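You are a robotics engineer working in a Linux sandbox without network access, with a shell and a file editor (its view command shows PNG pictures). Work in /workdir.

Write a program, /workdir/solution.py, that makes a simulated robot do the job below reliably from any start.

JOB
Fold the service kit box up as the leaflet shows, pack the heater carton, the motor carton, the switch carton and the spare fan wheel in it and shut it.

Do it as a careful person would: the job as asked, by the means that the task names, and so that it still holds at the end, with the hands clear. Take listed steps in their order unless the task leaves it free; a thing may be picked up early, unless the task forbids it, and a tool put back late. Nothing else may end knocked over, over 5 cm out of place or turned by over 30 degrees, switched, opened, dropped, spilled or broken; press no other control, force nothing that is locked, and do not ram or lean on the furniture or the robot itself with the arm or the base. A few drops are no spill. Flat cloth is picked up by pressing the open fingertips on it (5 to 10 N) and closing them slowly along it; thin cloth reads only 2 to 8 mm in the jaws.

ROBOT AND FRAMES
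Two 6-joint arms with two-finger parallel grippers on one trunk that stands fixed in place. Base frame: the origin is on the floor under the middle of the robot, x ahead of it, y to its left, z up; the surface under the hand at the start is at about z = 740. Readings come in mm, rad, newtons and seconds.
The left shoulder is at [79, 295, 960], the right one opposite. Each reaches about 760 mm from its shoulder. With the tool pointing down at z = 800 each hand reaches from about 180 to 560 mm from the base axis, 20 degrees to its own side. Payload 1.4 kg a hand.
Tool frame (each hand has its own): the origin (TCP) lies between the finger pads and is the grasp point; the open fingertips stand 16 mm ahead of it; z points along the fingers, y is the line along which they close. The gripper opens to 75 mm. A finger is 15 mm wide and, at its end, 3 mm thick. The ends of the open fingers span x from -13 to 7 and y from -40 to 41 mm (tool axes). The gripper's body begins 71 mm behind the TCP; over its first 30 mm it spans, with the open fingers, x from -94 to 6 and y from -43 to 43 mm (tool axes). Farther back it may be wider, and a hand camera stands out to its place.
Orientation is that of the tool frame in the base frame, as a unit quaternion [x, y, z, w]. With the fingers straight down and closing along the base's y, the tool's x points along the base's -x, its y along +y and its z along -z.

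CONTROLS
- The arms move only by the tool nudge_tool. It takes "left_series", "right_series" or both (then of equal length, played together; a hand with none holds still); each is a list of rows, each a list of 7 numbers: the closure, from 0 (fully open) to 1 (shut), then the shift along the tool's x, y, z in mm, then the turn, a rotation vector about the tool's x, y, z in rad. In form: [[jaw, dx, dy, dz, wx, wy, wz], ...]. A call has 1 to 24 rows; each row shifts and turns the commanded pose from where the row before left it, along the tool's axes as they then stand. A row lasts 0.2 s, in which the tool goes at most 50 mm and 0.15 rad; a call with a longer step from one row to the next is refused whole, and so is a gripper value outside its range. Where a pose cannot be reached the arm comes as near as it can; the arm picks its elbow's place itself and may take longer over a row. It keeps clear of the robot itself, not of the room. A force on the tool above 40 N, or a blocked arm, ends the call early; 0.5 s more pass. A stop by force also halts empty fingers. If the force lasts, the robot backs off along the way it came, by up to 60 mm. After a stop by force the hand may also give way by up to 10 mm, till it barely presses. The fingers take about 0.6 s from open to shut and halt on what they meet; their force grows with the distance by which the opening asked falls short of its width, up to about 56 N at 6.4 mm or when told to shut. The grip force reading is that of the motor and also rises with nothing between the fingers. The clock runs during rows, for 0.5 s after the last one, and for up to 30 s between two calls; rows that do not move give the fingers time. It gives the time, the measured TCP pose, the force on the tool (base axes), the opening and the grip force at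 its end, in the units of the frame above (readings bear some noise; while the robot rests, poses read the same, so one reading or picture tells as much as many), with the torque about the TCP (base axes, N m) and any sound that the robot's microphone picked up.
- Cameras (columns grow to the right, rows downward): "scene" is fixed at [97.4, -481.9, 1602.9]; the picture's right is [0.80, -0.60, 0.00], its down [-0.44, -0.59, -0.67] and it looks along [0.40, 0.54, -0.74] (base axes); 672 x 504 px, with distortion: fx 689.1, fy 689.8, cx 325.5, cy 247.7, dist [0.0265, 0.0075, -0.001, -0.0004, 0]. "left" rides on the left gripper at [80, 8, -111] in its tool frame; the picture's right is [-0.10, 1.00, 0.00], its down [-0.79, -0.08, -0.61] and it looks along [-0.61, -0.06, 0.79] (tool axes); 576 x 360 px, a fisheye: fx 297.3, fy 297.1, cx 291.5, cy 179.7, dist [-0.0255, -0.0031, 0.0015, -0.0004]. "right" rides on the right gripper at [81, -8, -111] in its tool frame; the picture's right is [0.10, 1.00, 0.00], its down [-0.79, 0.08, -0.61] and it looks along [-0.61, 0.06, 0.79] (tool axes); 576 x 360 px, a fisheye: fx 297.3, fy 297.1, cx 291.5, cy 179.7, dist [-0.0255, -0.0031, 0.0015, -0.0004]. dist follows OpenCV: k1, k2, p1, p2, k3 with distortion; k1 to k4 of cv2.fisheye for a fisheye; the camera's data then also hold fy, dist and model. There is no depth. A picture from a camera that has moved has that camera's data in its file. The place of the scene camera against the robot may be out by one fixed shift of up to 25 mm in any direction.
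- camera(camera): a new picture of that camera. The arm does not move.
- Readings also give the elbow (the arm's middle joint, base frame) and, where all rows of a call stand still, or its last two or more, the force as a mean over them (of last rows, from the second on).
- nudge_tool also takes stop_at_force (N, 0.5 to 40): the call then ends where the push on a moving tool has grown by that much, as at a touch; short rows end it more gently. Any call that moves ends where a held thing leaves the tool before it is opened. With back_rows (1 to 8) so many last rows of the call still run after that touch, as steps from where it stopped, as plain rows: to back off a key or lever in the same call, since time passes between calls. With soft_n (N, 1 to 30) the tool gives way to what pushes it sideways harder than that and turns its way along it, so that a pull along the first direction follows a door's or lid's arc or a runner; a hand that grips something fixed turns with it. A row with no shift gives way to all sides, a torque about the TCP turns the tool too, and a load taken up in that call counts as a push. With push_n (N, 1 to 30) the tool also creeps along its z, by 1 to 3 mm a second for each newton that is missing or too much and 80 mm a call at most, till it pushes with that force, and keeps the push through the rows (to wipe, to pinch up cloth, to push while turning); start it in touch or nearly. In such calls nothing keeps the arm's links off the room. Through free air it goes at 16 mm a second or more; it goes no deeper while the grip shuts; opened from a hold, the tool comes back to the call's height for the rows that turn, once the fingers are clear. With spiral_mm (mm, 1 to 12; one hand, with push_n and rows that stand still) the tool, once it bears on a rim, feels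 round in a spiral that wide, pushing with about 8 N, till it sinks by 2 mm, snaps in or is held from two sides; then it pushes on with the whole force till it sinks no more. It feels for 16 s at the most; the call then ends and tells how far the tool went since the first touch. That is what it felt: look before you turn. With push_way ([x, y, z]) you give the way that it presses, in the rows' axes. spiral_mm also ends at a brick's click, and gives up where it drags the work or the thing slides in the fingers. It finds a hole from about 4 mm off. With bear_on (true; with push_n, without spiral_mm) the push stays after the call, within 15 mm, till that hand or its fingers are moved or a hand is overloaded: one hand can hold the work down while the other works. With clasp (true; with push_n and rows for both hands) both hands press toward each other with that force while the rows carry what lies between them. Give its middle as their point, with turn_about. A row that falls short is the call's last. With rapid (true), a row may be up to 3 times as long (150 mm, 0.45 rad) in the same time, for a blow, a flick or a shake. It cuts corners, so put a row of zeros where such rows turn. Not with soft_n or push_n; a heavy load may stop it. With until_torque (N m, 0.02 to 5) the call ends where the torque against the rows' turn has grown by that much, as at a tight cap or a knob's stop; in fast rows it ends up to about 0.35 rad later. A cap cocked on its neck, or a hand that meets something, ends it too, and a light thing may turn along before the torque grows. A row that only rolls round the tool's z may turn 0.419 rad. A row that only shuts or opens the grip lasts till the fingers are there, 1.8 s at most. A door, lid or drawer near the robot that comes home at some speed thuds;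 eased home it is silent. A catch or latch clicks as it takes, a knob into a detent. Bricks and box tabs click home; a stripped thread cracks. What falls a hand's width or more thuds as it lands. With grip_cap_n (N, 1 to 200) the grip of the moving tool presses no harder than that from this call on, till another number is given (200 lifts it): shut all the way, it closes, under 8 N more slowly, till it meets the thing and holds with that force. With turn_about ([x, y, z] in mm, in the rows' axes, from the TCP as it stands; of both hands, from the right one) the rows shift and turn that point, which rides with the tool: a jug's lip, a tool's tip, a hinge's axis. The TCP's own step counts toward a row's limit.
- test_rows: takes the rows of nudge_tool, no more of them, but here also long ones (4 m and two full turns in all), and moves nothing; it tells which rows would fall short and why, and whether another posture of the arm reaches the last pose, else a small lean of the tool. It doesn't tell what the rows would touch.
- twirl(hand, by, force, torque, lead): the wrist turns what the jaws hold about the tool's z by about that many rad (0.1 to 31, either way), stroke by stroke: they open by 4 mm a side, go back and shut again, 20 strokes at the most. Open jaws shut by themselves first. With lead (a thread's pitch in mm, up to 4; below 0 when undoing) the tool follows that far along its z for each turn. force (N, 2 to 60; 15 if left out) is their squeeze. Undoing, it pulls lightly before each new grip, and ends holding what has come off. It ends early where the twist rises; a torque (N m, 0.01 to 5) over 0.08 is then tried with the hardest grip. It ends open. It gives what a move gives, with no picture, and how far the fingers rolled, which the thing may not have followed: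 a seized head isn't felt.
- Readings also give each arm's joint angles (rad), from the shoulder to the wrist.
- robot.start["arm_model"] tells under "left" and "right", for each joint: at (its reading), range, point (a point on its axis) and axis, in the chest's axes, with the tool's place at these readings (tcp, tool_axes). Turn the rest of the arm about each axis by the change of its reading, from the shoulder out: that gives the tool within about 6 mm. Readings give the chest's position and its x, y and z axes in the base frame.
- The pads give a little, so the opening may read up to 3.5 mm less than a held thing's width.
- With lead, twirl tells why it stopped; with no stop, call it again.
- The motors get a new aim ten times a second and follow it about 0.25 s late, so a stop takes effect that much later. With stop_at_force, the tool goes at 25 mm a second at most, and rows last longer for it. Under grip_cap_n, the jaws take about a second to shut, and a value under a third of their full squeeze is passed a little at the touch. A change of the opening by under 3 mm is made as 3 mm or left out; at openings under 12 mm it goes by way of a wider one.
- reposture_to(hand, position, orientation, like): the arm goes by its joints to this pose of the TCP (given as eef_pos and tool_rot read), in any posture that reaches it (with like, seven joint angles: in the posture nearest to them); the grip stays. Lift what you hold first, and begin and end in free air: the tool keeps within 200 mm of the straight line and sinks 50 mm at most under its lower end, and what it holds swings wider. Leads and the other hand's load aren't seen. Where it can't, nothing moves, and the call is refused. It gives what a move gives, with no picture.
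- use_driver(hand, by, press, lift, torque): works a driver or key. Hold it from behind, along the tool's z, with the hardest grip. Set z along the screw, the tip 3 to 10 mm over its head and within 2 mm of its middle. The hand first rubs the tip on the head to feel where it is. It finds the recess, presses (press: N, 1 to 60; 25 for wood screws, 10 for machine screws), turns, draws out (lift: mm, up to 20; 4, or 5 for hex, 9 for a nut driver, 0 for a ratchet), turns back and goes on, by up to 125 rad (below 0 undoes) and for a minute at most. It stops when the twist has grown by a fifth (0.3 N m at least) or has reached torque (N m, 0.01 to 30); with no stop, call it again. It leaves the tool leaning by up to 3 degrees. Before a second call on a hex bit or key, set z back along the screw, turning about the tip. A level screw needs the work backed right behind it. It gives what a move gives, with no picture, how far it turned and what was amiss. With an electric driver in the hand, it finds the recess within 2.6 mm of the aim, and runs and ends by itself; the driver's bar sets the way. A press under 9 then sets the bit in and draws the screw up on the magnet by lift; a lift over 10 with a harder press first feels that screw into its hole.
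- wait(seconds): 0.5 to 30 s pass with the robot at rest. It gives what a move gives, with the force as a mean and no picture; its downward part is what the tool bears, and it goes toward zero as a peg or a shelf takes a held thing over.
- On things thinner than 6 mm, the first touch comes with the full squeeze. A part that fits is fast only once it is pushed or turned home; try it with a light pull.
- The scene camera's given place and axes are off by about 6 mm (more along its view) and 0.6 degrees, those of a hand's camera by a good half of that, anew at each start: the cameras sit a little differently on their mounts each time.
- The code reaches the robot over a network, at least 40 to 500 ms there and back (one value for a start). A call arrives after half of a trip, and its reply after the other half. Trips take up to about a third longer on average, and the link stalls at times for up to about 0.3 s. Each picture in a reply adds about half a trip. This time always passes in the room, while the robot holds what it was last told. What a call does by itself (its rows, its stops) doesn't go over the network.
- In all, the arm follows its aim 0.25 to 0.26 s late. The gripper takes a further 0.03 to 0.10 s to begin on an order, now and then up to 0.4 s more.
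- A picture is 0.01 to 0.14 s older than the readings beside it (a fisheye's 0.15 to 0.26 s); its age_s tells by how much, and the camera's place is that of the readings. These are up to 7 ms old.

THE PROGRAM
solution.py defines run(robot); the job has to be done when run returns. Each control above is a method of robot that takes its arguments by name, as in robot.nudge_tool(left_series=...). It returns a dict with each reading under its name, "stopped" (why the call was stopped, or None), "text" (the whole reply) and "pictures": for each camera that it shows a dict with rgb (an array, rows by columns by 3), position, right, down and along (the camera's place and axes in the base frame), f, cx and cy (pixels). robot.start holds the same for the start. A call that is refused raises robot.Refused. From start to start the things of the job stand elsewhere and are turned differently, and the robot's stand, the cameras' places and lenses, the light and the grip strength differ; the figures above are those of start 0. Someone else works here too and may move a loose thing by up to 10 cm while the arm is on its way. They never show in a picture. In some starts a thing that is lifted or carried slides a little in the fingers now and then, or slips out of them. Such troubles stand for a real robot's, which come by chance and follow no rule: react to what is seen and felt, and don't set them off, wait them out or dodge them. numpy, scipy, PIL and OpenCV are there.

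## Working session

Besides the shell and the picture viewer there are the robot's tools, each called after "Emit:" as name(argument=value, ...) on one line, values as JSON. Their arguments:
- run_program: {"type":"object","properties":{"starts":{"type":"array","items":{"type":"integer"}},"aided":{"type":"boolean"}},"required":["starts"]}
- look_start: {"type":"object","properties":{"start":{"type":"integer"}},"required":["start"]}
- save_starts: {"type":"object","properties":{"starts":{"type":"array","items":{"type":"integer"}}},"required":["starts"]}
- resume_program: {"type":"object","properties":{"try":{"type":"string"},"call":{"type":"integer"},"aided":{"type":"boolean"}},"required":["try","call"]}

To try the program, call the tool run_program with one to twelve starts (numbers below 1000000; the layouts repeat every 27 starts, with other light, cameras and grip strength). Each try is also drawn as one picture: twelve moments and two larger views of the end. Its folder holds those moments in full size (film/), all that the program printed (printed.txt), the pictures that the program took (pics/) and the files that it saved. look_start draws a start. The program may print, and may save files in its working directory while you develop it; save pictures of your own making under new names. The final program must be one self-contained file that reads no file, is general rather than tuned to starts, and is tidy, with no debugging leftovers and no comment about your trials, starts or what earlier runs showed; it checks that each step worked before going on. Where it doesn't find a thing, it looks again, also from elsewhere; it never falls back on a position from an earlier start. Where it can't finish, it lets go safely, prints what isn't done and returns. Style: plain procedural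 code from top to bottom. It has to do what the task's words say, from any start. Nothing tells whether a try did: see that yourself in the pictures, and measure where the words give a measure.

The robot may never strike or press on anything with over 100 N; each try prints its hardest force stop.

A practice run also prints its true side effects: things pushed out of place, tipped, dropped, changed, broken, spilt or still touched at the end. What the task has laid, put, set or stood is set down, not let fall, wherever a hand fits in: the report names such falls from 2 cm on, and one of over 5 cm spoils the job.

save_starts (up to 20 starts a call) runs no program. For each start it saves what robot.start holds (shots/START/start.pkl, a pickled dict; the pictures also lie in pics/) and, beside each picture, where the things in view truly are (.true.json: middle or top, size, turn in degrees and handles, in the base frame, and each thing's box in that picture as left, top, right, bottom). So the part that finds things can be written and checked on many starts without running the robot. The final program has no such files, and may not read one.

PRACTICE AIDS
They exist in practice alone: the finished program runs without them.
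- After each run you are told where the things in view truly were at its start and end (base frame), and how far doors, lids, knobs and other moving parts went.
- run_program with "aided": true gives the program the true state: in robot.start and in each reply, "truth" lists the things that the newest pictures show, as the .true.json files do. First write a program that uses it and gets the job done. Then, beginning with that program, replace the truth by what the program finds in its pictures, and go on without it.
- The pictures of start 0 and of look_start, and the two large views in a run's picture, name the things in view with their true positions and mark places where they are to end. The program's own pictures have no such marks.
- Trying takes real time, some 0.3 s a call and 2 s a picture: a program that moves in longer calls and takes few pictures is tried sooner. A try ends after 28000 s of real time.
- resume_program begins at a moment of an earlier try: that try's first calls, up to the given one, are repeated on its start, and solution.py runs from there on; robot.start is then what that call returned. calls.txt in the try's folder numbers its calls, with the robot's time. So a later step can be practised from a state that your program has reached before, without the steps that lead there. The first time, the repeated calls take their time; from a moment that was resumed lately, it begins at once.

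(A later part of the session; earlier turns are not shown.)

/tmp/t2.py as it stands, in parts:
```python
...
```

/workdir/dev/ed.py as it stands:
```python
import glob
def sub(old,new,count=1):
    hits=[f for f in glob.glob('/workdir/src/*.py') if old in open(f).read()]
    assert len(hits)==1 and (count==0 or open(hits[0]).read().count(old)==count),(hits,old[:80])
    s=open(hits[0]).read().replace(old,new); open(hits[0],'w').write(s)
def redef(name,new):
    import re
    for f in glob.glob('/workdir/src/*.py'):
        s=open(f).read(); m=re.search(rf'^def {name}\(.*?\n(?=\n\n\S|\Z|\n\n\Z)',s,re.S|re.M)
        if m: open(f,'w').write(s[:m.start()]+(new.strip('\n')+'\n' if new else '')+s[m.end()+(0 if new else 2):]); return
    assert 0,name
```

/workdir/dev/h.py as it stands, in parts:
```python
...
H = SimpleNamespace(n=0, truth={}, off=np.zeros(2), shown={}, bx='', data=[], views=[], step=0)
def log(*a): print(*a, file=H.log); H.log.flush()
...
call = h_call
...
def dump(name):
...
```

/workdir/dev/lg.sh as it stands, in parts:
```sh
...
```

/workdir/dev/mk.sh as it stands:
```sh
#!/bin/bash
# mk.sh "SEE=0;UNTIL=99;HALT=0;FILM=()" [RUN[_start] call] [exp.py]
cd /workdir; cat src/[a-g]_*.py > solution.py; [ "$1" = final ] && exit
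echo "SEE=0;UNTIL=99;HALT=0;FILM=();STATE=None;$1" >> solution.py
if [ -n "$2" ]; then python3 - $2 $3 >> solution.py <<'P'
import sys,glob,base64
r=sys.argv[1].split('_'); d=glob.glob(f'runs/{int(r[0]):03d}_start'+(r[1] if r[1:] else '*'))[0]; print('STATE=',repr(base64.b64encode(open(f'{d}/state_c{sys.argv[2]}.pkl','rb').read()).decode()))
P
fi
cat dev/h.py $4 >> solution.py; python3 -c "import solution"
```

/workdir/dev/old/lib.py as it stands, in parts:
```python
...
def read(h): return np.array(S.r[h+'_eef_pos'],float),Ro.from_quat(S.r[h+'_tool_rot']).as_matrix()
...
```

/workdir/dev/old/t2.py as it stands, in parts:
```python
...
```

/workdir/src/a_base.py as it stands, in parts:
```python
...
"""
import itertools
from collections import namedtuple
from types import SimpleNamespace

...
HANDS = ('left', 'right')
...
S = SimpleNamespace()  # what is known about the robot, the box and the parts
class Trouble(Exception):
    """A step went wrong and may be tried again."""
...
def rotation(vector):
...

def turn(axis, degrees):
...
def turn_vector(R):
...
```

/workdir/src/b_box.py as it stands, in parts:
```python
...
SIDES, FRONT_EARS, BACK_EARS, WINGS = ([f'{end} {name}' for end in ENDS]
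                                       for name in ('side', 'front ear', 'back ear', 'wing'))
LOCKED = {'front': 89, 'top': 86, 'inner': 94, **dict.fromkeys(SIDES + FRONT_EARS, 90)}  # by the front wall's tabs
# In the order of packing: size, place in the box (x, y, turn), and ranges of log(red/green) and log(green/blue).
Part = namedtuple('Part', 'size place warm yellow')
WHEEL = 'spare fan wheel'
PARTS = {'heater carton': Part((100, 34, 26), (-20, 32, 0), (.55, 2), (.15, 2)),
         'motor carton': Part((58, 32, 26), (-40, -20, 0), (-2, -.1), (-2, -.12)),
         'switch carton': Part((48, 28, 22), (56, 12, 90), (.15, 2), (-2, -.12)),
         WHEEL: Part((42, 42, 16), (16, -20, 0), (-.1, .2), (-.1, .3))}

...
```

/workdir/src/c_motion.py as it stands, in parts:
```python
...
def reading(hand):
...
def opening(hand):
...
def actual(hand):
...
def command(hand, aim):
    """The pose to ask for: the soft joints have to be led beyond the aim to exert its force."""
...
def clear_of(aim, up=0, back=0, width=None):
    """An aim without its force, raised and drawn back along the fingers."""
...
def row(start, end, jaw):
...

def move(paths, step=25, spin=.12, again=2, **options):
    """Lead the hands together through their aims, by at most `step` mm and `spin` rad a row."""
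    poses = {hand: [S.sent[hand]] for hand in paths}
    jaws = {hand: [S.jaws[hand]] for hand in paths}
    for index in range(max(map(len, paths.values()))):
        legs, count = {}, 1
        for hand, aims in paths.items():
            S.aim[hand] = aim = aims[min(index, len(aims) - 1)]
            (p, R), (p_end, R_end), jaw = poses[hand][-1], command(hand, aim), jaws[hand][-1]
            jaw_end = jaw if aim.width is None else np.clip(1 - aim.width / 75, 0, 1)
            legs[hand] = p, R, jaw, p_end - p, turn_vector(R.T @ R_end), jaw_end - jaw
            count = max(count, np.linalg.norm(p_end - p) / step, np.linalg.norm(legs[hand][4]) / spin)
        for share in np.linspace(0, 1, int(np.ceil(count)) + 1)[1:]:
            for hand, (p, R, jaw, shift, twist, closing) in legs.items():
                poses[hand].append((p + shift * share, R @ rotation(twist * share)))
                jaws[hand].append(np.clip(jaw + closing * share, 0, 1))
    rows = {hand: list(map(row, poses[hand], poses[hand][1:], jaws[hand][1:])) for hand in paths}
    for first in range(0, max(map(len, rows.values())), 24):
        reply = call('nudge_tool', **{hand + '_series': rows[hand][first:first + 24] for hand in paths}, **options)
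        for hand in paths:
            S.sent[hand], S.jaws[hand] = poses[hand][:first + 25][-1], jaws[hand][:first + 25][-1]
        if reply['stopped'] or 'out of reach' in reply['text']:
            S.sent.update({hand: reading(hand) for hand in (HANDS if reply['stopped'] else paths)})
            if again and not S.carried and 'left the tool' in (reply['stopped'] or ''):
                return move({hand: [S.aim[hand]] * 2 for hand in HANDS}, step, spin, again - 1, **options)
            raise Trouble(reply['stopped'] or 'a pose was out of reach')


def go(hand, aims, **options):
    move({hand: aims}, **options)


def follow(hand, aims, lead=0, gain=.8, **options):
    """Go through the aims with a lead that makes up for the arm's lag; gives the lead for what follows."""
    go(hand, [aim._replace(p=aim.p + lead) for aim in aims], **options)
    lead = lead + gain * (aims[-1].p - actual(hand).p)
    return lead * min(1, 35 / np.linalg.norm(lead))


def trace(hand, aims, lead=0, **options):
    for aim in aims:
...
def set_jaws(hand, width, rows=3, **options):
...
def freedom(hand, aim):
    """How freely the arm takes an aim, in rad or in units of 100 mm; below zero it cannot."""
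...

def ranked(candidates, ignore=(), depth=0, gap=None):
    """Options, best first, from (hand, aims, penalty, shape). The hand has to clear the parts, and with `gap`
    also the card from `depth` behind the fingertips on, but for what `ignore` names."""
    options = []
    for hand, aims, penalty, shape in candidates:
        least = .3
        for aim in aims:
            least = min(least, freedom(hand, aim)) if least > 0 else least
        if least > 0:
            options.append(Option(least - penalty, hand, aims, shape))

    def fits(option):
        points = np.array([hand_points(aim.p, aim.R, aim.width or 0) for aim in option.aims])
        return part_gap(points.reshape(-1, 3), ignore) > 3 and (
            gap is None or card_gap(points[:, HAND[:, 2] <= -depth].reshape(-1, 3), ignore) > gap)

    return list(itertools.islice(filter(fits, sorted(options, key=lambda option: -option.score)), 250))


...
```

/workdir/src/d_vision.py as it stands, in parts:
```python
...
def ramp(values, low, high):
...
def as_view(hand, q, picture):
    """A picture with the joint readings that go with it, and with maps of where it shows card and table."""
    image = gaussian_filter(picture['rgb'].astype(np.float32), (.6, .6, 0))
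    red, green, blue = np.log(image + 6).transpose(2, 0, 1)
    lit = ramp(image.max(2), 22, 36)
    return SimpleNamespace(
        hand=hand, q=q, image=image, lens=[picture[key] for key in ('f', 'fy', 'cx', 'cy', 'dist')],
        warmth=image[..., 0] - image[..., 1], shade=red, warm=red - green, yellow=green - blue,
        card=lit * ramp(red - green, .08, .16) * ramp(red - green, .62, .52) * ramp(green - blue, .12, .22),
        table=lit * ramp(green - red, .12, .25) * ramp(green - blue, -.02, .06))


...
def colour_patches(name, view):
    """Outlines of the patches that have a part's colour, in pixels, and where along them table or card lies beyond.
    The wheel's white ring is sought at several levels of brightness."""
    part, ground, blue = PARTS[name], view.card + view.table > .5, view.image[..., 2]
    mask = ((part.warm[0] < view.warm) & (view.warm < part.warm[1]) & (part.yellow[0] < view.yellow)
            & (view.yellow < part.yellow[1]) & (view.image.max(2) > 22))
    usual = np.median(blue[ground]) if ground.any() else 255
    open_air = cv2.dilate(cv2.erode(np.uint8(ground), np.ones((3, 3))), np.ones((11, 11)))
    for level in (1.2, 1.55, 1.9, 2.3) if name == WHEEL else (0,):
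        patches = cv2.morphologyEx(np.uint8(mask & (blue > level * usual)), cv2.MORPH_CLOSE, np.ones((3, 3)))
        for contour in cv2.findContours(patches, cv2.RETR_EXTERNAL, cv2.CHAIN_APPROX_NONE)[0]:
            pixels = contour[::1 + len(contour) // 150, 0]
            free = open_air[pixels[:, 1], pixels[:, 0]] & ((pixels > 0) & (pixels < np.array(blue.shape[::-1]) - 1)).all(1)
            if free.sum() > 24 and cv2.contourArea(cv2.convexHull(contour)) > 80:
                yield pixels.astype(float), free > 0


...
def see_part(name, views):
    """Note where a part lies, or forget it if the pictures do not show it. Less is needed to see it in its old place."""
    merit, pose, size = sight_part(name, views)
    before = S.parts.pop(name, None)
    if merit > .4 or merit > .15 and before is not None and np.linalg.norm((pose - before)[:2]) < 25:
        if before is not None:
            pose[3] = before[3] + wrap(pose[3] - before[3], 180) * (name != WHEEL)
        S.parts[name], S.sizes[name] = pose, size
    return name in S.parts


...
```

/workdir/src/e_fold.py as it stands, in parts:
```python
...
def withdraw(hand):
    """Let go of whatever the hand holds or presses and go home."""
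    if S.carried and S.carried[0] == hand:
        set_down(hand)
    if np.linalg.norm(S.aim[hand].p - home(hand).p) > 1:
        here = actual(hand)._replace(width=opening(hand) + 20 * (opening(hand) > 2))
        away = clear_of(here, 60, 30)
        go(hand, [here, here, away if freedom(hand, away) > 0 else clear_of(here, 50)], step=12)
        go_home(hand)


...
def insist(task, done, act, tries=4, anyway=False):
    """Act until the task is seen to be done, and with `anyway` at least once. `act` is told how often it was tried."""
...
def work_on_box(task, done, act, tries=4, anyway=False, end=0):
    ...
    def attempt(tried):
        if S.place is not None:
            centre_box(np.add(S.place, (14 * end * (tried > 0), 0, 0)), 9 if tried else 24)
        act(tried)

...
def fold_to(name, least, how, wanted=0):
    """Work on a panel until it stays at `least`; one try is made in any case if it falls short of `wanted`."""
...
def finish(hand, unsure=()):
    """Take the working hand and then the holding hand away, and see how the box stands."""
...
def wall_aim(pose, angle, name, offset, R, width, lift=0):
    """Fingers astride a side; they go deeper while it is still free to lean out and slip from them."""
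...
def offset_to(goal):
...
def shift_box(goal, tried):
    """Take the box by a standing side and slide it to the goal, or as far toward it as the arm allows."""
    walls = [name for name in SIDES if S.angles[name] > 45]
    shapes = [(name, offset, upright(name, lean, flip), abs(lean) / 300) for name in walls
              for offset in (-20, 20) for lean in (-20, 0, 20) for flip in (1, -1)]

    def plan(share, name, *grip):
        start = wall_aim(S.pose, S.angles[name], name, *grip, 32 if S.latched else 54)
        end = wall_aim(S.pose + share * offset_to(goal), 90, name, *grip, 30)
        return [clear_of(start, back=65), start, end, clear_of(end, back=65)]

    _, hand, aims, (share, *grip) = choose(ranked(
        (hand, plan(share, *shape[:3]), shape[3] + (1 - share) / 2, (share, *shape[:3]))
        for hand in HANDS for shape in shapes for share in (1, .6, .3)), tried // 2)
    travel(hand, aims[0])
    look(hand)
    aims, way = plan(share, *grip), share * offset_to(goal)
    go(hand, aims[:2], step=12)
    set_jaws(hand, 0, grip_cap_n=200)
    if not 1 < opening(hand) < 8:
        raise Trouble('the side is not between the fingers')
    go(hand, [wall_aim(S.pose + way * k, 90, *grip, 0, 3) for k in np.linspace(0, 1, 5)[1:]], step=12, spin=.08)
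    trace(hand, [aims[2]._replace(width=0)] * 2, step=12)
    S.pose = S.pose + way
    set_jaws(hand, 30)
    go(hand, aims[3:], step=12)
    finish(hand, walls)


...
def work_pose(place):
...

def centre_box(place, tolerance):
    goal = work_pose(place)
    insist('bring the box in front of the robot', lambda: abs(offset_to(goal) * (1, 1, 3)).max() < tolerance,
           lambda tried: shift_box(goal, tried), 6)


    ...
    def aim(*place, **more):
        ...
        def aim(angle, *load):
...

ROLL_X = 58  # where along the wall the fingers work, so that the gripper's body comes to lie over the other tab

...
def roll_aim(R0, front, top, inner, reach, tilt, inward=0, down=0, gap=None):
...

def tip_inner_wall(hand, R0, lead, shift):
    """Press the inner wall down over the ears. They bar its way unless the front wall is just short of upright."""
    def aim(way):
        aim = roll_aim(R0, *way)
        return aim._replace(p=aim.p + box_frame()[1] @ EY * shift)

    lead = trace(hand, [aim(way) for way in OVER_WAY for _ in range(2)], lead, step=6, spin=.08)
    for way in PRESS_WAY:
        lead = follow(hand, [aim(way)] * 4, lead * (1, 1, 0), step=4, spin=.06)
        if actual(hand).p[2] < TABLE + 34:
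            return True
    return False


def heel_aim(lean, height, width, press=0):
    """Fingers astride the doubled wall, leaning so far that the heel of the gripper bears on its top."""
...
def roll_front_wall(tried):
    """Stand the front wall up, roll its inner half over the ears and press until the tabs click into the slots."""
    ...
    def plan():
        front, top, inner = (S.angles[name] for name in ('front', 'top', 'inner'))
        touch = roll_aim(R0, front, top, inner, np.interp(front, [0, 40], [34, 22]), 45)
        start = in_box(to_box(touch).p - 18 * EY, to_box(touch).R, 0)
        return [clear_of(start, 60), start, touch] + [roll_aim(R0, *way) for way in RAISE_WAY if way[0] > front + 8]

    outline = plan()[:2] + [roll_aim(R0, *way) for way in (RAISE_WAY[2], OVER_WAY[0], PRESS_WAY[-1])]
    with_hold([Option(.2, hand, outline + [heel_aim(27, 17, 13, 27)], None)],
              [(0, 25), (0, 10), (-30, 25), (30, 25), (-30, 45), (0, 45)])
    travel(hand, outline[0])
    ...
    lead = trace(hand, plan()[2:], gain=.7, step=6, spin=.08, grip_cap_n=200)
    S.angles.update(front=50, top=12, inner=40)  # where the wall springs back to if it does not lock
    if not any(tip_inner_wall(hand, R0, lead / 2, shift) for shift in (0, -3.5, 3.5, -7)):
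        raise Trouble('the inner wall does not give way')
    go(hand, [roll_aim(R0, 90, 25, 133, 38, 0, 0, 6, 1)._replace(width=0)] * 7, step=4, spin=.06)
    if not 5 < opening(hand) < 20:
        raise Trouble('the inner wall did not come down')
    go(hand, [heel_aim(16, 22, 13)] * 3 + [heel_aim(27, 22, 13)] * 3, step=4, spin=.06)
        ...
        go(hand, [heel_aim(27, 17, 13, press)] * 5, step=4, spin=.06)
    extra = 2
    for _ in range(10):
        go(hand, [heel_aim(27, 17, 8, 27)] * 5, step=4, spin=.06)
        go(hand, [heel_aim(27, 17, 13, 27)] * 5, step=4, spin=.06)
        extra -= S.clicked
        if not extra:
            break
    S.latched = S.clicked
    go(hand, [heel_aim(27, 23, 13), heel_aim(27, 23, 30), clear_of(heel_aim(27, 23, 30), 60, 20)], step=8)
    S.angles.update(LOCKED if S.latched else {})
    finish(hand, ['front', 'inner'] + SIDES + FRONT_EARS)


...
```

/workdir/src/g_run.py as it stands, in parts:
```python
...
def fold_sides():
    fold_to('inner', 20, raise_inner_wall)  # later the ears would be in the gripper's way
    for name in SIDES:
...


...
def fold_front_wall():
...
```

```bash
cd /workdir; cat > /tmp/e1.py <<'E'
exec(open('/workdir/dev/ed.py').read())
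sub("import itertools\n","import itertools\nimport re\n")
# colours
sub('''# In the order of packing: size, place in the box (x, y, turn), and ranges of log(red/green) and log(green/blue).
Part = namedtuple('Part', 'size place warm yellow')''','''# In the order of packing: size, place in the box (x, y, turn), and colour by log(red/green) and log(green/blue).
Part = namedtuple('Part', 'size place colour')''')
sub("(.55, 2), (.15, 2))","lambda warm, yellow: (warm - yellow / 2 > .2) & (yellow > .08))")
sub("(-2, -.1), (-2, -.12))","lambda warm, yellow: (warm < -.1) & (yellow < -.12))")
sub("(.15, 2), (-2, -.12))","lambda warm, yellow: (warm > .15) & (yellow < -.12))")
sub("(-.1, .2), (-.1, .3))}","lambda warm, yellow: (abs(warm - .05) < .15) & (abs(yellow - .1) < .2))}")
sub('''    part, ground, blue = PARTS[name], view.card + view.table > .5, view.image[..., 2]
    mask = ((part.warm[0] < view.warm) & (view.warm < part.warm[1]) & (part.yellow[0] < view.yellow)
            & (view.yellow < part.yellow[1]) & (view.image.max(2) > 22))
''','''    ground, blue = view.card + view.table > .5, view.image[..., 2]
    mask = PARTS[name].colour(view.warm, view.yellow) & (view.image.max(2) > 22)
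''')
sub('''    lit = ramp(image.max(2), 22, 36)
''','''    lit, warm, yellow = ramp(image.max(2), 22, 36), red - green, green - blue
''')
sub('''shade=red, warm=red - green, yellow=green - blue,
        card=lit * ramp(red - green, .08, .16) * ramp(red - green, .62, .52) * ramp(green - blue, .12, .22),
        table=lit * ramp(green - red, .12, .25) * ramp(green - blue, -.02, .06))''','''shade=red, warm=warm, yellow=yellow,
        card=lit * ramp(warm, .08, .16) * ramp(warm - yellow / 2, .23, .17) * ramp(yellow, .12, .22),
        table=lit * ramp(-warm, .12, .25) * ramp(yellow, -.02, .06))''')
sub("if merit > .4 or merit > .15","if merit > .35 or merit > .15")
# moving
redef('move','''def move(paths, step=25, spin=.12, again=2, **options):
    """Lead the hands together through their aims, by at most `step` mm and `spin` rad a row."""
    poses = {hand: [S.sent[hand]] for hand in paths}
    jaws = {hand: [S.jaws[hand]] for hand in paths}
    heading_for = []
    for index in range(max(map(len, paths.values()))):
        legs, count = {}, 1
        for hand, aims in paths.items():
            S.aim[hand] = aim = aims[min(index, len(aims) - 1)]
            (p, R), (p_end, R_end), jaw = poses[hand][-1], command(hand, aim), jaws[hand][-1]
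            jaw_end = jaw if aim.width is None else np.clip(1 - aim.width / 75, 0, 1)
            legs[hand] = p, R, jaw, p_end - p, turn_vector(R.T @ R_end), jaw_end - jaw
            count = max(count, np.linalg.norm(p_end - p) / step, np.linalg.norm(legs[hand][4]) / spin)
        for share in np.linspace(0, 1, int(np.ceil(count)) + 1)[1:]:
            heading_for.append(index)
            for hand, (p, R, jaw, shift, twist, closing) in legs.items():
                poses[hand].append((p + shift * share, R @ rotation(twist * share)))
                jaws[hand].append(np.clip(jaw + closing * share, 0, 1))
    rows = {hand: list(map(row, poses[hand], poses[hand][1:], jaws[hand][1:])) for hand in paths}
    for first in range(0, len(heading_for), 24):
        reply = call('nudge_tool', **{hand + '_series': rows[hand][first:first + 24] for hand in paths}, **options)
        ended = re.search(r'(?:stopped in|as the arm can:) row (\\d+)', reply['stopped'] or reply['text'])
        last = min(len(heading_for), first + (int(ended[1]) if ended else 24))
        for hand in paths:
            S.sent[hand], S.jaws[hand] = poses[hand][last], jaws[hand][last]
        rest = {hand: aims[min(heading_for[last - 1], len(aims) - 1):] for hand, aims in paths.items()}
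        if reply['stopped']:
            S.sent = {hand: reading(hand) for hand in HANDS}
            if again and not S.carried and 'left the tool' in reply['stopped']:
                return move({hand: [S.aim[hand]] * 2 for hand in HANDS}, step, spin, again - 1, **options)
            S.aim = {hand: actual(hand)._replace(width=opening(hand)) for hand in HANDS}
            raise Trouble(reply['stopped'])
        if 'out of reach' in reply['text']:
            for hand in paths:
                if f'{hand} hand out of reach' in reply['text']:
                    S.sent[hand], S.aim[hand] = reading(hand), actual(hand)._replace(width=opening(hand))
                    rest[hand] = [eased(hand, aim, .16 - .05 * again) for aim in rest[hand]]
            if again:
                return move(rest, step, spin, again - 1, **options)
            raise Trouble('a pose was out of reach')
''')
sub('''def ranked(candidates,''','''def eased(hand, aim, margin):
    """The aim, tilted about the fingertips as little as it takes to give the arm that much freedom."""
    tilted = (aim._replace(R=turn(sign * axis, angle) @ aim.R)
              for angle in range(0, 25, 3) for axis in np.eye(3) for sign in (1, -1))
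    return max(tilted, key=lambda pose: min(margin, freedom(hand, pose)))


def ranked(candidates,''')
sub('''        away = clear_of(here, 60, 30)
        go(hand, [here, here, away if freedom(hand, away) > 0 else clear_of(here, 50)], step=12)
''','''        go(hand, [here, here, eased(hand, clear_of(here, 55, 25), .08)], step=12)
''')
# shifting
sub('''        start = wall_aim(S.pose, S.angles[name], name, *grip, 32 if S.latched else 54)
        end = wall_aim(S.pose + share * offset_to(goal), 90, name, *grip, 30)
''','''        start = wall_aim(S.pose, S.angles[name], name, *grip, width)
        end = wall_aim(S.pose + share * offset_to(goal), 90, name, *grip, width, 3)
''')
sub("    walls = [name for name in SIDES if S.angles[name] > 45]\n","    walls, width = [name for name in SIDES if S.angles[name] > 45], 32 if S.latched else 56\n")
sub('''    trace(hand, [aims[2]._replace(width=0)] * 2, step=12)
    S.pose = S.pose + way
    set_jaws(hand, 30)
''','''    end = aims[2]._replace(width=0)
    go(hand, [end._replace(p=end.p + (end.p - actual(hand).p) * (.8, .8, 0))])
    S.pose = S.pose + way
    set_jaws(hand, width)
''')
redef('centre_box','''def centre_box(place, tolerance):
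    goal, tolerances = work_pose(place), itertools.count(tolerance, 3)
    insist('bring the box in front of the robot', lambda: abs(offset_to(goal) * (1, 1, 3)).max() < next(tolerances),
           lambda tried: shift_box(goal, tried), 6)
''')
sub("fold_to('inner', 20, raise_inner_wall)","fold_to('inner', 17, raise_inner_wall)")
# the roll
sub('''        touch = roll_aim(R0, front, top, inner, np.interp(front, [0, 40], [34, 22]), 45)
''','''        if front + top + inner > 135:
            astride = roll_aim(R0, front, top, inner, 26, 45, gap=10)
            return [clear_of(astride, 20, 55), clear_of(astride, 8, 10), astride]
        touch = roll_aim(R0, front, top, inner, np.interp(front, [0, 40], [34, 22]), 45)
''')
sub("    S.angles.update(front=50, top=12, inner=40)  # where the wall springs back to if it does not lock\n","    S.angles.update(front=50, top=12, inner=50)  # where the wall springs back to if it does not lock\n")
sub('''    go(hand, [roll_aim(R0, 90, 25, 133, 38, 0, 0, 6, 1)._replace(width=0)] * 7, step=4, spin=.06)
''','''    go(hand, [roll_aim(R0, 90, 25, 133, 38, 0, 0, 6, 1)._replace(width=0)] * 7, step=4, spin=.06)
    S.angles.update(top=40, inner=70)
''')
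sub('''    extra = 2
    for _ in range(10):
        go(hand, [heel_aim(27, 17, 8, 27)] * 5, step=4, spin=.06)
        go(hand, [heel_aim(27, 17, 13, 27)] * 5, step=4, spin=.06)
        extra -= S.clicked
        if not extra:
            break
    S.latched = S.clicked
    go(hand, [heel_aim(27, 23, 13), heel_aim(27, 23, 30), clear_of(heel_aim(27, 23, 30), 60, 20)], step=8)
''','''    for squeeze in SQUEEZES:  # a squeeze brings the tabs over their slots, and they drop in as it ends
        S.latched = S.clicked
        for width in (8 if S.latched else squeeze, 13):
            go(hand, [heel_aim(27, 17, width, 27)] * 5, step=4, spin=.06)
        if S.latched:
            break
    S.latched = S.clicked
    go(hand, [heel_aim(27, 23, 13), heel_aim(27, 23, 30), eased(hand, clear_of(heel_aim(16, 23, 30), 55, 15), .08)], step=8)
''')
sub("ROLL_X = 58 ","SQUEEZES = 6, 6, 5, 4, 3, 7, 3, 0, 5, 0\nROLL_X = 58 ")
sub("finish(hand, ['front', 'inner'] + SIDES + FRONT_EARS)","finish(hand, ['front', 'top', 'inner'] + SIDES + FRONT_EARS)")
E
python3 /tmp/e1.py; python3 /tmp/t2.py 102_8 101_0 97_7 | grep heater; cat > /tmp/x1.py <<'E'
def experiment():
    global SQUEEZES
    keep = SQUEEZES; SQUEEZES = ()
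    roll_front_wall(0); SQUEEZES = keep; dump(f'c{H.n}'); log('retry from', H.n)
    fold_front_wall()
E
dev/mk.sh "SEE=2;HALT=0;UNTIL=99;FILM=()" 102_25 460 /tmp/x1.py
```

```text
102_8 heater 595,533 true 0.38 false (-0.1, '574,518')
102_8 heater 595,533 true 0.37 false (-0.07, '575,517')
102_8 heater 595,533 true 0.78 false 
102_8 heater 595,533 true 0.30 false (0.12, '583,506')
101_0 heater 606,406 true 0.76 false (0.09, '573,370')
97_7 heater 443,451 true 0.83 false 
```

Emit:
resume_program(try="102_start25", call=460, aided=true)

```text
start 25: the program ran to its end; ended at 1265 s after 260 calls; force stops 1, the hardest at 81 N; side effects: none; picture: runs/103_start25/film.png
truly, at the start (base frame, mm): service kit box middle [519.0, 36.0, 741.0], turned 114.0 degrees; heater carton middle [375.0, 425.0, 753.0], turned 74.0 degrees; service kit box inside top [517.0, 35.0, 743.0], turned 114.0 degrees; motor carton middle [588.0, 378.0, 753.0], turned 171.0 degrees; switch carton middle [598.0, -238.0, 751.0], turned 86.0 degrees; spare fan wheel middle [324.0, -224.0, 748.0], turned -99.0 degrees; service kit box lid middle [352.0, -39.0, 741.0], turned to -0.0 degrees (shut 90.0, open 0.0); service kit box lid flap middle [276.0, -73.0, 741.0], turned to 0.0 degrees (shut 90.0, open 0.0); service kit box left lid wing middle [391.0, -131.0, 741.0], turned to 0.0 degrees (shut 90.0, open 0.0); service kit box right lid wing middle [309.0, 52.0, 741.0], turned to 0.0 degrees (shut 90.0, open 0.0); service kit box back wall middle [433.0, -2.0, 741.0], turned to -0.0 degrees (shut 90.0, open 0.0); service kit box right back ear middle [388.0, 99.0, 741.0], turned to 0.0 degrees (shut 90.0, open 0.0); service kit box left back ear middle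 [479.0, -103.0, 741.0], turned to 0.0 degrees (shut 90.0, open 0.0); service kit box right side middle [473.0, 137.0, 741.0], turned to 0.0 degrees (shut 90.0, open 0.0); service kit box right front ear middle [560.0, 176.0, 741.0], turned to -0.0 degrees (shut 90.0, open 0.0); service kit box left side middle [564.0, -66.0, 741.0], turned to -0.0 degrees (shut 90.0, open 0.0)
truly, at the end (base frame, mm): service kit box middle [401.0, 34.0, 742.0], turned -172.0 degrees; heater carton middle [375.0, 425.0, 753.0], turned 74.0 degrees; service kit box inside top [401.0, 33.0, 743.0], turned -172.0 degrees; motor carton middle [588.0, 378.0, 753.0], turned 171.0 degrees; switch carton middle [598.0, -238.0, 751.0], turned 86.0 degrees; spare fan wheel middle [436.0, -351.0, 748.0], turned -91.0 degrees; service kit box inner wall middle [387.0, 130.0, 787.0], turned to 72.2 degrees (shut 90.0, open 0.0); service kit box wall top middle [384.0, 146.0, 768.0], turned to 38.3 degrees (shut 90.0, open 0.0); service kit box lid flap middle [439.0, -229.0, 741.0], turned to 0.0 degrees (shut 90.0, open 0.0); service kit box right lid wing middle [328.0, -164.0, 742.0], turned to 0.1 degrees (shut 90.0, open 0.0); service kit box front wall middle [387.0, 124.0, 753.0], turned to 28.8 degrees (shut 90.0, open 0.0); service kit box right front ear middle [327.0, 94.0, 772.0], turned to 82.7 degrees (shut 90.0, open 0.0); service kit box lid middle [427.0, -146.0, 742.0], turned to -0.0 degrees (shut 90.0, open 0.0); service kit box left front ear middle [454.0, 113.0, 773.0], turned to 81.5 degrees (shut 90.0, open 0.0); service kit box right back ear middle [346.0, -44.0, 771.0], turned to 83.2 degrees (shut 90.0, open 0.0); yellow banded nozzle middle [320.0, -550.0, 763.0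], turned -90.0 degrees
truly, parts that move: service kit box lid turns from 90 (shut) to 0 (open) degrees: -0 at the start, -0 to 0.1 on the way, -0 at the end; service kit box lid flap turns from 90 (shut) to 0 (open) degrees: 0 at the start, 0 to 0 on the way, 0 at the end; service kit box left lid wing turns from 90 (shut) to 0 (open) degrees: 0 at the start, 0 to 0.1 on the way, 0 at the end; service kit box right lid wing turns from 90 (shut) to 0 (open) degrees: 0 at the start, 0 to 0.1 on the way, 0.1 at the end; service kit box back wall turns from 90 (shut) to 0 (open) degrees: -0 at the start, -0.9 to 4.7 on the way, 0 at the end; service kit box right back ear turns from 90 (shut) to 0 (open) degrees: 0 at the start, -0.8 to 157.3 on the way, 83.2 at the end; service kit box left back ear turns from 90 (shut) to 0 (open) degrees: 0 at the start, -1.3 to 151.7 on the way, 79.9 at the end; service kit box right side turns from 90 (shut) to 0 (open) degrees: 0 at the start, 0 to 128.4 on the way, 77.1 at the end
Could not lock the front wall this time: stopped in row 3 (left hand): the force on the tool passed its limit at 81 N (the readings are from after the stop); the commanded pose is now the measured one
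Could not lock the front wall this time: the inner wall does not give way
Could not lock the front wall this time: the inner wall did not come down
Could not lock the front wall this time: the inner wall did not come down
```

```bash
cd /workdir; V=1 A=484 N=75 W=200 X="go_home|settle|with_hold" dev/lg.sh 103 25 | sed 's/roll_front_wall/R/g; s/tip_inner_wall/T/; s/<fold_front_wall//'
```

```text
#484 T<R l:57,-51,4 e-9,9,-31 F-1,1,0 o35 g5 | top=30 inner=115 NS=85 NFE=90 FS=85 FFE=90 STOP stopped in row 7 (left hand): the held thing left the tool; the commanded pose
#485 T<R l:52,-53,1 e-14,7,-34 F0,3,14 o35 g4 r:2,48,2 e1,3,-4 F0,1,20 | top=28 inner=116
#486 R<experiment l:53,-65,4 e-5,-5,-18 F3,0,0 o8 g52 | top=57 inner=122 NS=88 FS=88
#487 R<experiment l:51,-65,17 e-7,0,-5 F4,-1,0 o12 g4 | top=54
#488 R<experiment l:53,-66,19 e-5,-1,2 F2,1,17 o12 g3 | top=57 inner=118
#489 R<experiment l:55,-67,17 e-3,-2,0 F1,2,26 o12 g1 | top=70 inner=107
#490 R<experiment l:52,-67,87 e-2,-2,-6 F1,0,0 o30 g0 | front=52 top=38 inner=71 NS=79 NFE=83 FS=80
#494 finish<R r:6,49,72 e4,4,-9 F-2,-1,-1
   SEE#501 review 405,35,-87 front=54 inner=65 NFE=102 FFE=92 err [-2, 1.6, 0.4] inner=65/71 NFE=102/83 FFE=92/82 BAD
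retry from 501
=== lock the front wall try 0 (call 501, step 5)
   OPT R left 0.20  z28,68,-68 x96,-19,19 1 hold 0,45
   SEE#508 look<R 408,34,-87  err [0.2, -0.1, 0.4] inner=65/71 NFE=102/83 FFE=92/82 BAD
#509 R l:53,-100,61 e-2,-2,1 F-4,0,-1 o42 g0
#510 R l:56,-92,46 e-2,-1,2 F0,0,2 o42 g0
#511 T<R l:60,-64,57 e1,-2,-11 F3,-3,-1 o42 g1 | front=76 top=33 inner=65 NFE=90 FFE=90
#512 T<R l:59,-63,67 e2,-2,-10 F1,-2,-1 o42 g0 | front=79
#513 T<R l:57,-59,64 e1,-3,-8 F2,-2,0 o42 g0
#514 T<R l:56,-59,64 e-1,-4,-5 F2,-2,0 o42 g1 | FFE=92
#515 T<R l:56,-58,55 e-2,-6,-6 F4,-5,3 o42 g0 | NFE=87 FFE=88
#516 T<R l:56,-58,55 e-3,-8,-6 F1,-3,3 o42 g1
#517 T<R l:56,-54,53 e-5,-6,2 F0,-3,9 o39 g0 | front=84 top=31 NFE=95 FFE=96
#518 T<R l:56,-52,51 e-6,-5,3 F-1,-1,16 o39 g0 | front=86 inner=67 NFE=97 FFE=99
#519 T<R l:56,-51,50 e-8,-1,4 F1,0,22 o39 g0 | front=88 NS=82 NFE=100 FS=82 FFE=102
#520 T<R l:55,-50,49 e-10,3,9 F0,-1,28 o39 g0 | inner=70 NFE=102 FFE=104
#521 T<R l:57,-61,45 e-10,-3,10 F-3,2,32 o36 g0 | front=81 top=39 inner=76 NS=85 NFE=88 FS=85 FFE=88
#522 T<R l:57,-66,62 e-1,-1,-6 F-1,-2,0 o39 g0 | front=76 top=34 inner=66 NS=80 FS=80
#523 T<R l:58,-66,62 e-1,-1,-11 F-2,-2,-3 o39 g1
#524 T<R l:58,-62,60 e-2,-2,-11 F0,-2,0 o42 g0
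#525 T<R l:58,-62,61 e-2,-2,-12 F-1,-2,-3 o42 g1
#526 T<R l:57,-62,55 e-2,-5,-11 F-2,-1,-1 o42 g1 | front=74 NFE=86 FFE=86
#527 T<R l:57,-61,56 e-3,-6,-11 F-3,0,0 o42 g0
#528 T<R l:57,-58,52 e-4,-5,1 F1,-4,9 o39 g1 | front=80 inner=68 NFE=92 FFE=92
#529 T<R l:56,-58,50 e-6,-5,2 F0,0,16 o39 g0 | inner=71 NS=82 FS=82
#530 T<R l:56,-61,48 e-8,-8,3 F0,0,22 o39 g0 | front=76 top=38 inner=76 NS=85 NFE=88 FS=85 FFE=88
#531 T<R l:56,-60,46 e-9,-9,6 F-2,0,27 o39 g0 | top=40 inner=78
#532 T<R l:59,-62,7 e-7,-11,-28 F0,0,1 o36 g2 | front=87 top=50 inner=98 NS=88 NFE=89 FS=88 FFE=89 STOP stopped in row 3 (left hand): the force on the tool passed its limit 
   TROUBLE stopped in row 3 (left hand): the force on the tool passed its limit at 81 N (the readings are from after the stop); the commanded pose is now the measured one
#533 withdraw<back_off r:3,60,71 e5,2,-10 F-2,-1,-2 o0 g36 | inner=100
#537 withdraw<back_off l:50,-61,75 e-1,-1,-9 F1,0,-1 o56 g0 | front=52 top=37 inner=69 NS=79 NFE=82 FS=78 FFE=80
   SEE#544 review 406,28,-86 front=77 top=21 inner=59 FS=78 err [-3.4, 1.3, 0.2] front=77/52 top=21/37 inner=59/69 NFE=102/82 FFE=89/80 BAD
=== lock the front wall try 1 (call 544, step 5)
=== bring the box in front of the robot try 0 (call 544, step 5)
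   OPT shift_box<centre_box left 0.30 1 near side -20 z0,0,-100 x0,-100,0 39
   SEE#548 look<shift_box 409,24,-87 top=26 inner=65 err [0.1, -2.6, -0.7] front=76/52 top=26/37 NFE=102/82 FFE=89/80 BAD
#549 shift_box<centre_box l:93,-20,22 e1,0,3 F1,-1,0 o56 g0
#550 shift_box<centre_box l:91,-20,21 e0,0,2 F1,-1,0 o2 g53 | NS=90 NFE=87
#551 shift_box<centre_box l:96,-23,21 e-1,2,-1 F-1,1,2 o2 g53
#552 shift_box<centre_box l:96,-24,22 e-2,2,-1 F-1,1,0 o2 g53
#553 shift_box<centre_box l:88,-23,21 e1,-1,-1 F0,-1,0 o56 g0 | NS=79 NFE=83
#554 shift_box<centre_box l:88,-23,83 e2,-3,-5 F-1,-1,-1 o56 g0
   SEE#561 review 399,36,-83 front=66 top=36 inner=74 NS=79 FS=79 err [-0.4, 1, -0.6] front=66/52 inner=74/69 NFE=102/83 FFE=89/80 BAD
   OPT R left 0.20  z28,68,-68 x96,-19,19 1 hold 0,45
   SEE#568 look<R 400,35,-82  err [0.4, 0.7, -0.4] front=63/52 inner=75/69 NFE=102/83 FFE=89/80 BAD
#569 R l:53,-86,58 e-3,0,1 F-4,-1,-1 o44 g0
#570 R l:56,-81,44 e-2,-1,2 F0,-2,3 o44 g0
#571 T<R l:59,-64,55 e0,-2,-13 F0,-1,-4 o41 g1 | front=74 top=33 inner=64 NFE=86 FFE=93
#572 T<R l:57,-62,71 e-1,-1,-9 F1,-1,-1 o41 g0 | front=76
#573 T<R l:57,-57,68 e-2,0,-3 F1,-2,2 o41 g0
#574 T<R l:57,-57,68 e-2,0,2 F-2,-1,4 o41 g0
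#575 T<R l:57,-57,62 e-3,-1,8 F3,-4,7 o41 g0 | inner=61 FFE=91
#576 T<R l:57,-57,62 e-3,-2,13 F-1,-3,12 o41 g0 | top=35
#577 T<R l:57,-59,58 e-4,-5,7 F-1,-3,12 o41 g0 | front=72 top=38 NFE=88 FFE=90
#578 T<R l:57,-58,57 e-6,-8,9 F1,-2,18 o38 g1 | front=75 inner=64 NFE=92 FFE=93
#579 T<R l:57,-67,50 e-6,-20,4 F-2,-4,26 o38 g2 | front=62 top=50 inner=71 NS=90 NFE=88 FS=90 FFE=88
#580 T<R l:57,-65,50 e-7,-28,10 F-2,-5,28 o38 g0 | front=65 top=34 inner=87 NFE=94 FFE=94
#581 T<R l:58,-64,48 e-7,-34,13 F-3,-6,32 o38 g15 | top=36 inner=85 NFE=98 FFE=97
#582 T<R l:66,-64,69 e7,2,2 F0,-1,3 o41 g0 | front=72 top=41 inner=62 NS=81 NFE=87 FS=81 FFE=92
#583 T<R l:63,-66,69 e11,2,2 F6,-1,2 o41 g0
#584 T<R l:62,-63,65 e14,0,5 F3,-2,4 o41 g0 | front=70 NFE=85 FFE=88
#585 T<R l:62,-63,65 e17,-2,8 F4,-3,5 o41 g0
#586 T<R l:61,-67,57 e20,-10,9 F4,-5,8 o41 g0 | front=62 NS=79 NFE=84 FS=78 FFE=85
#587 T<R l:62,-66,58 e22,-15,12 F5,-6,10 o41 g1 | NFE=85 FFE=87
#588 T<R l:61,-58,57 e24,-13,6 F4,-3,10 o41 g0 | front=71 NFE=96 FFE=98
#589 T<R l:59,-58,55 e25,-13,7 F5,-2,15 o39 g0 | front=74 NFE=100 FS=80 FFE=102
```

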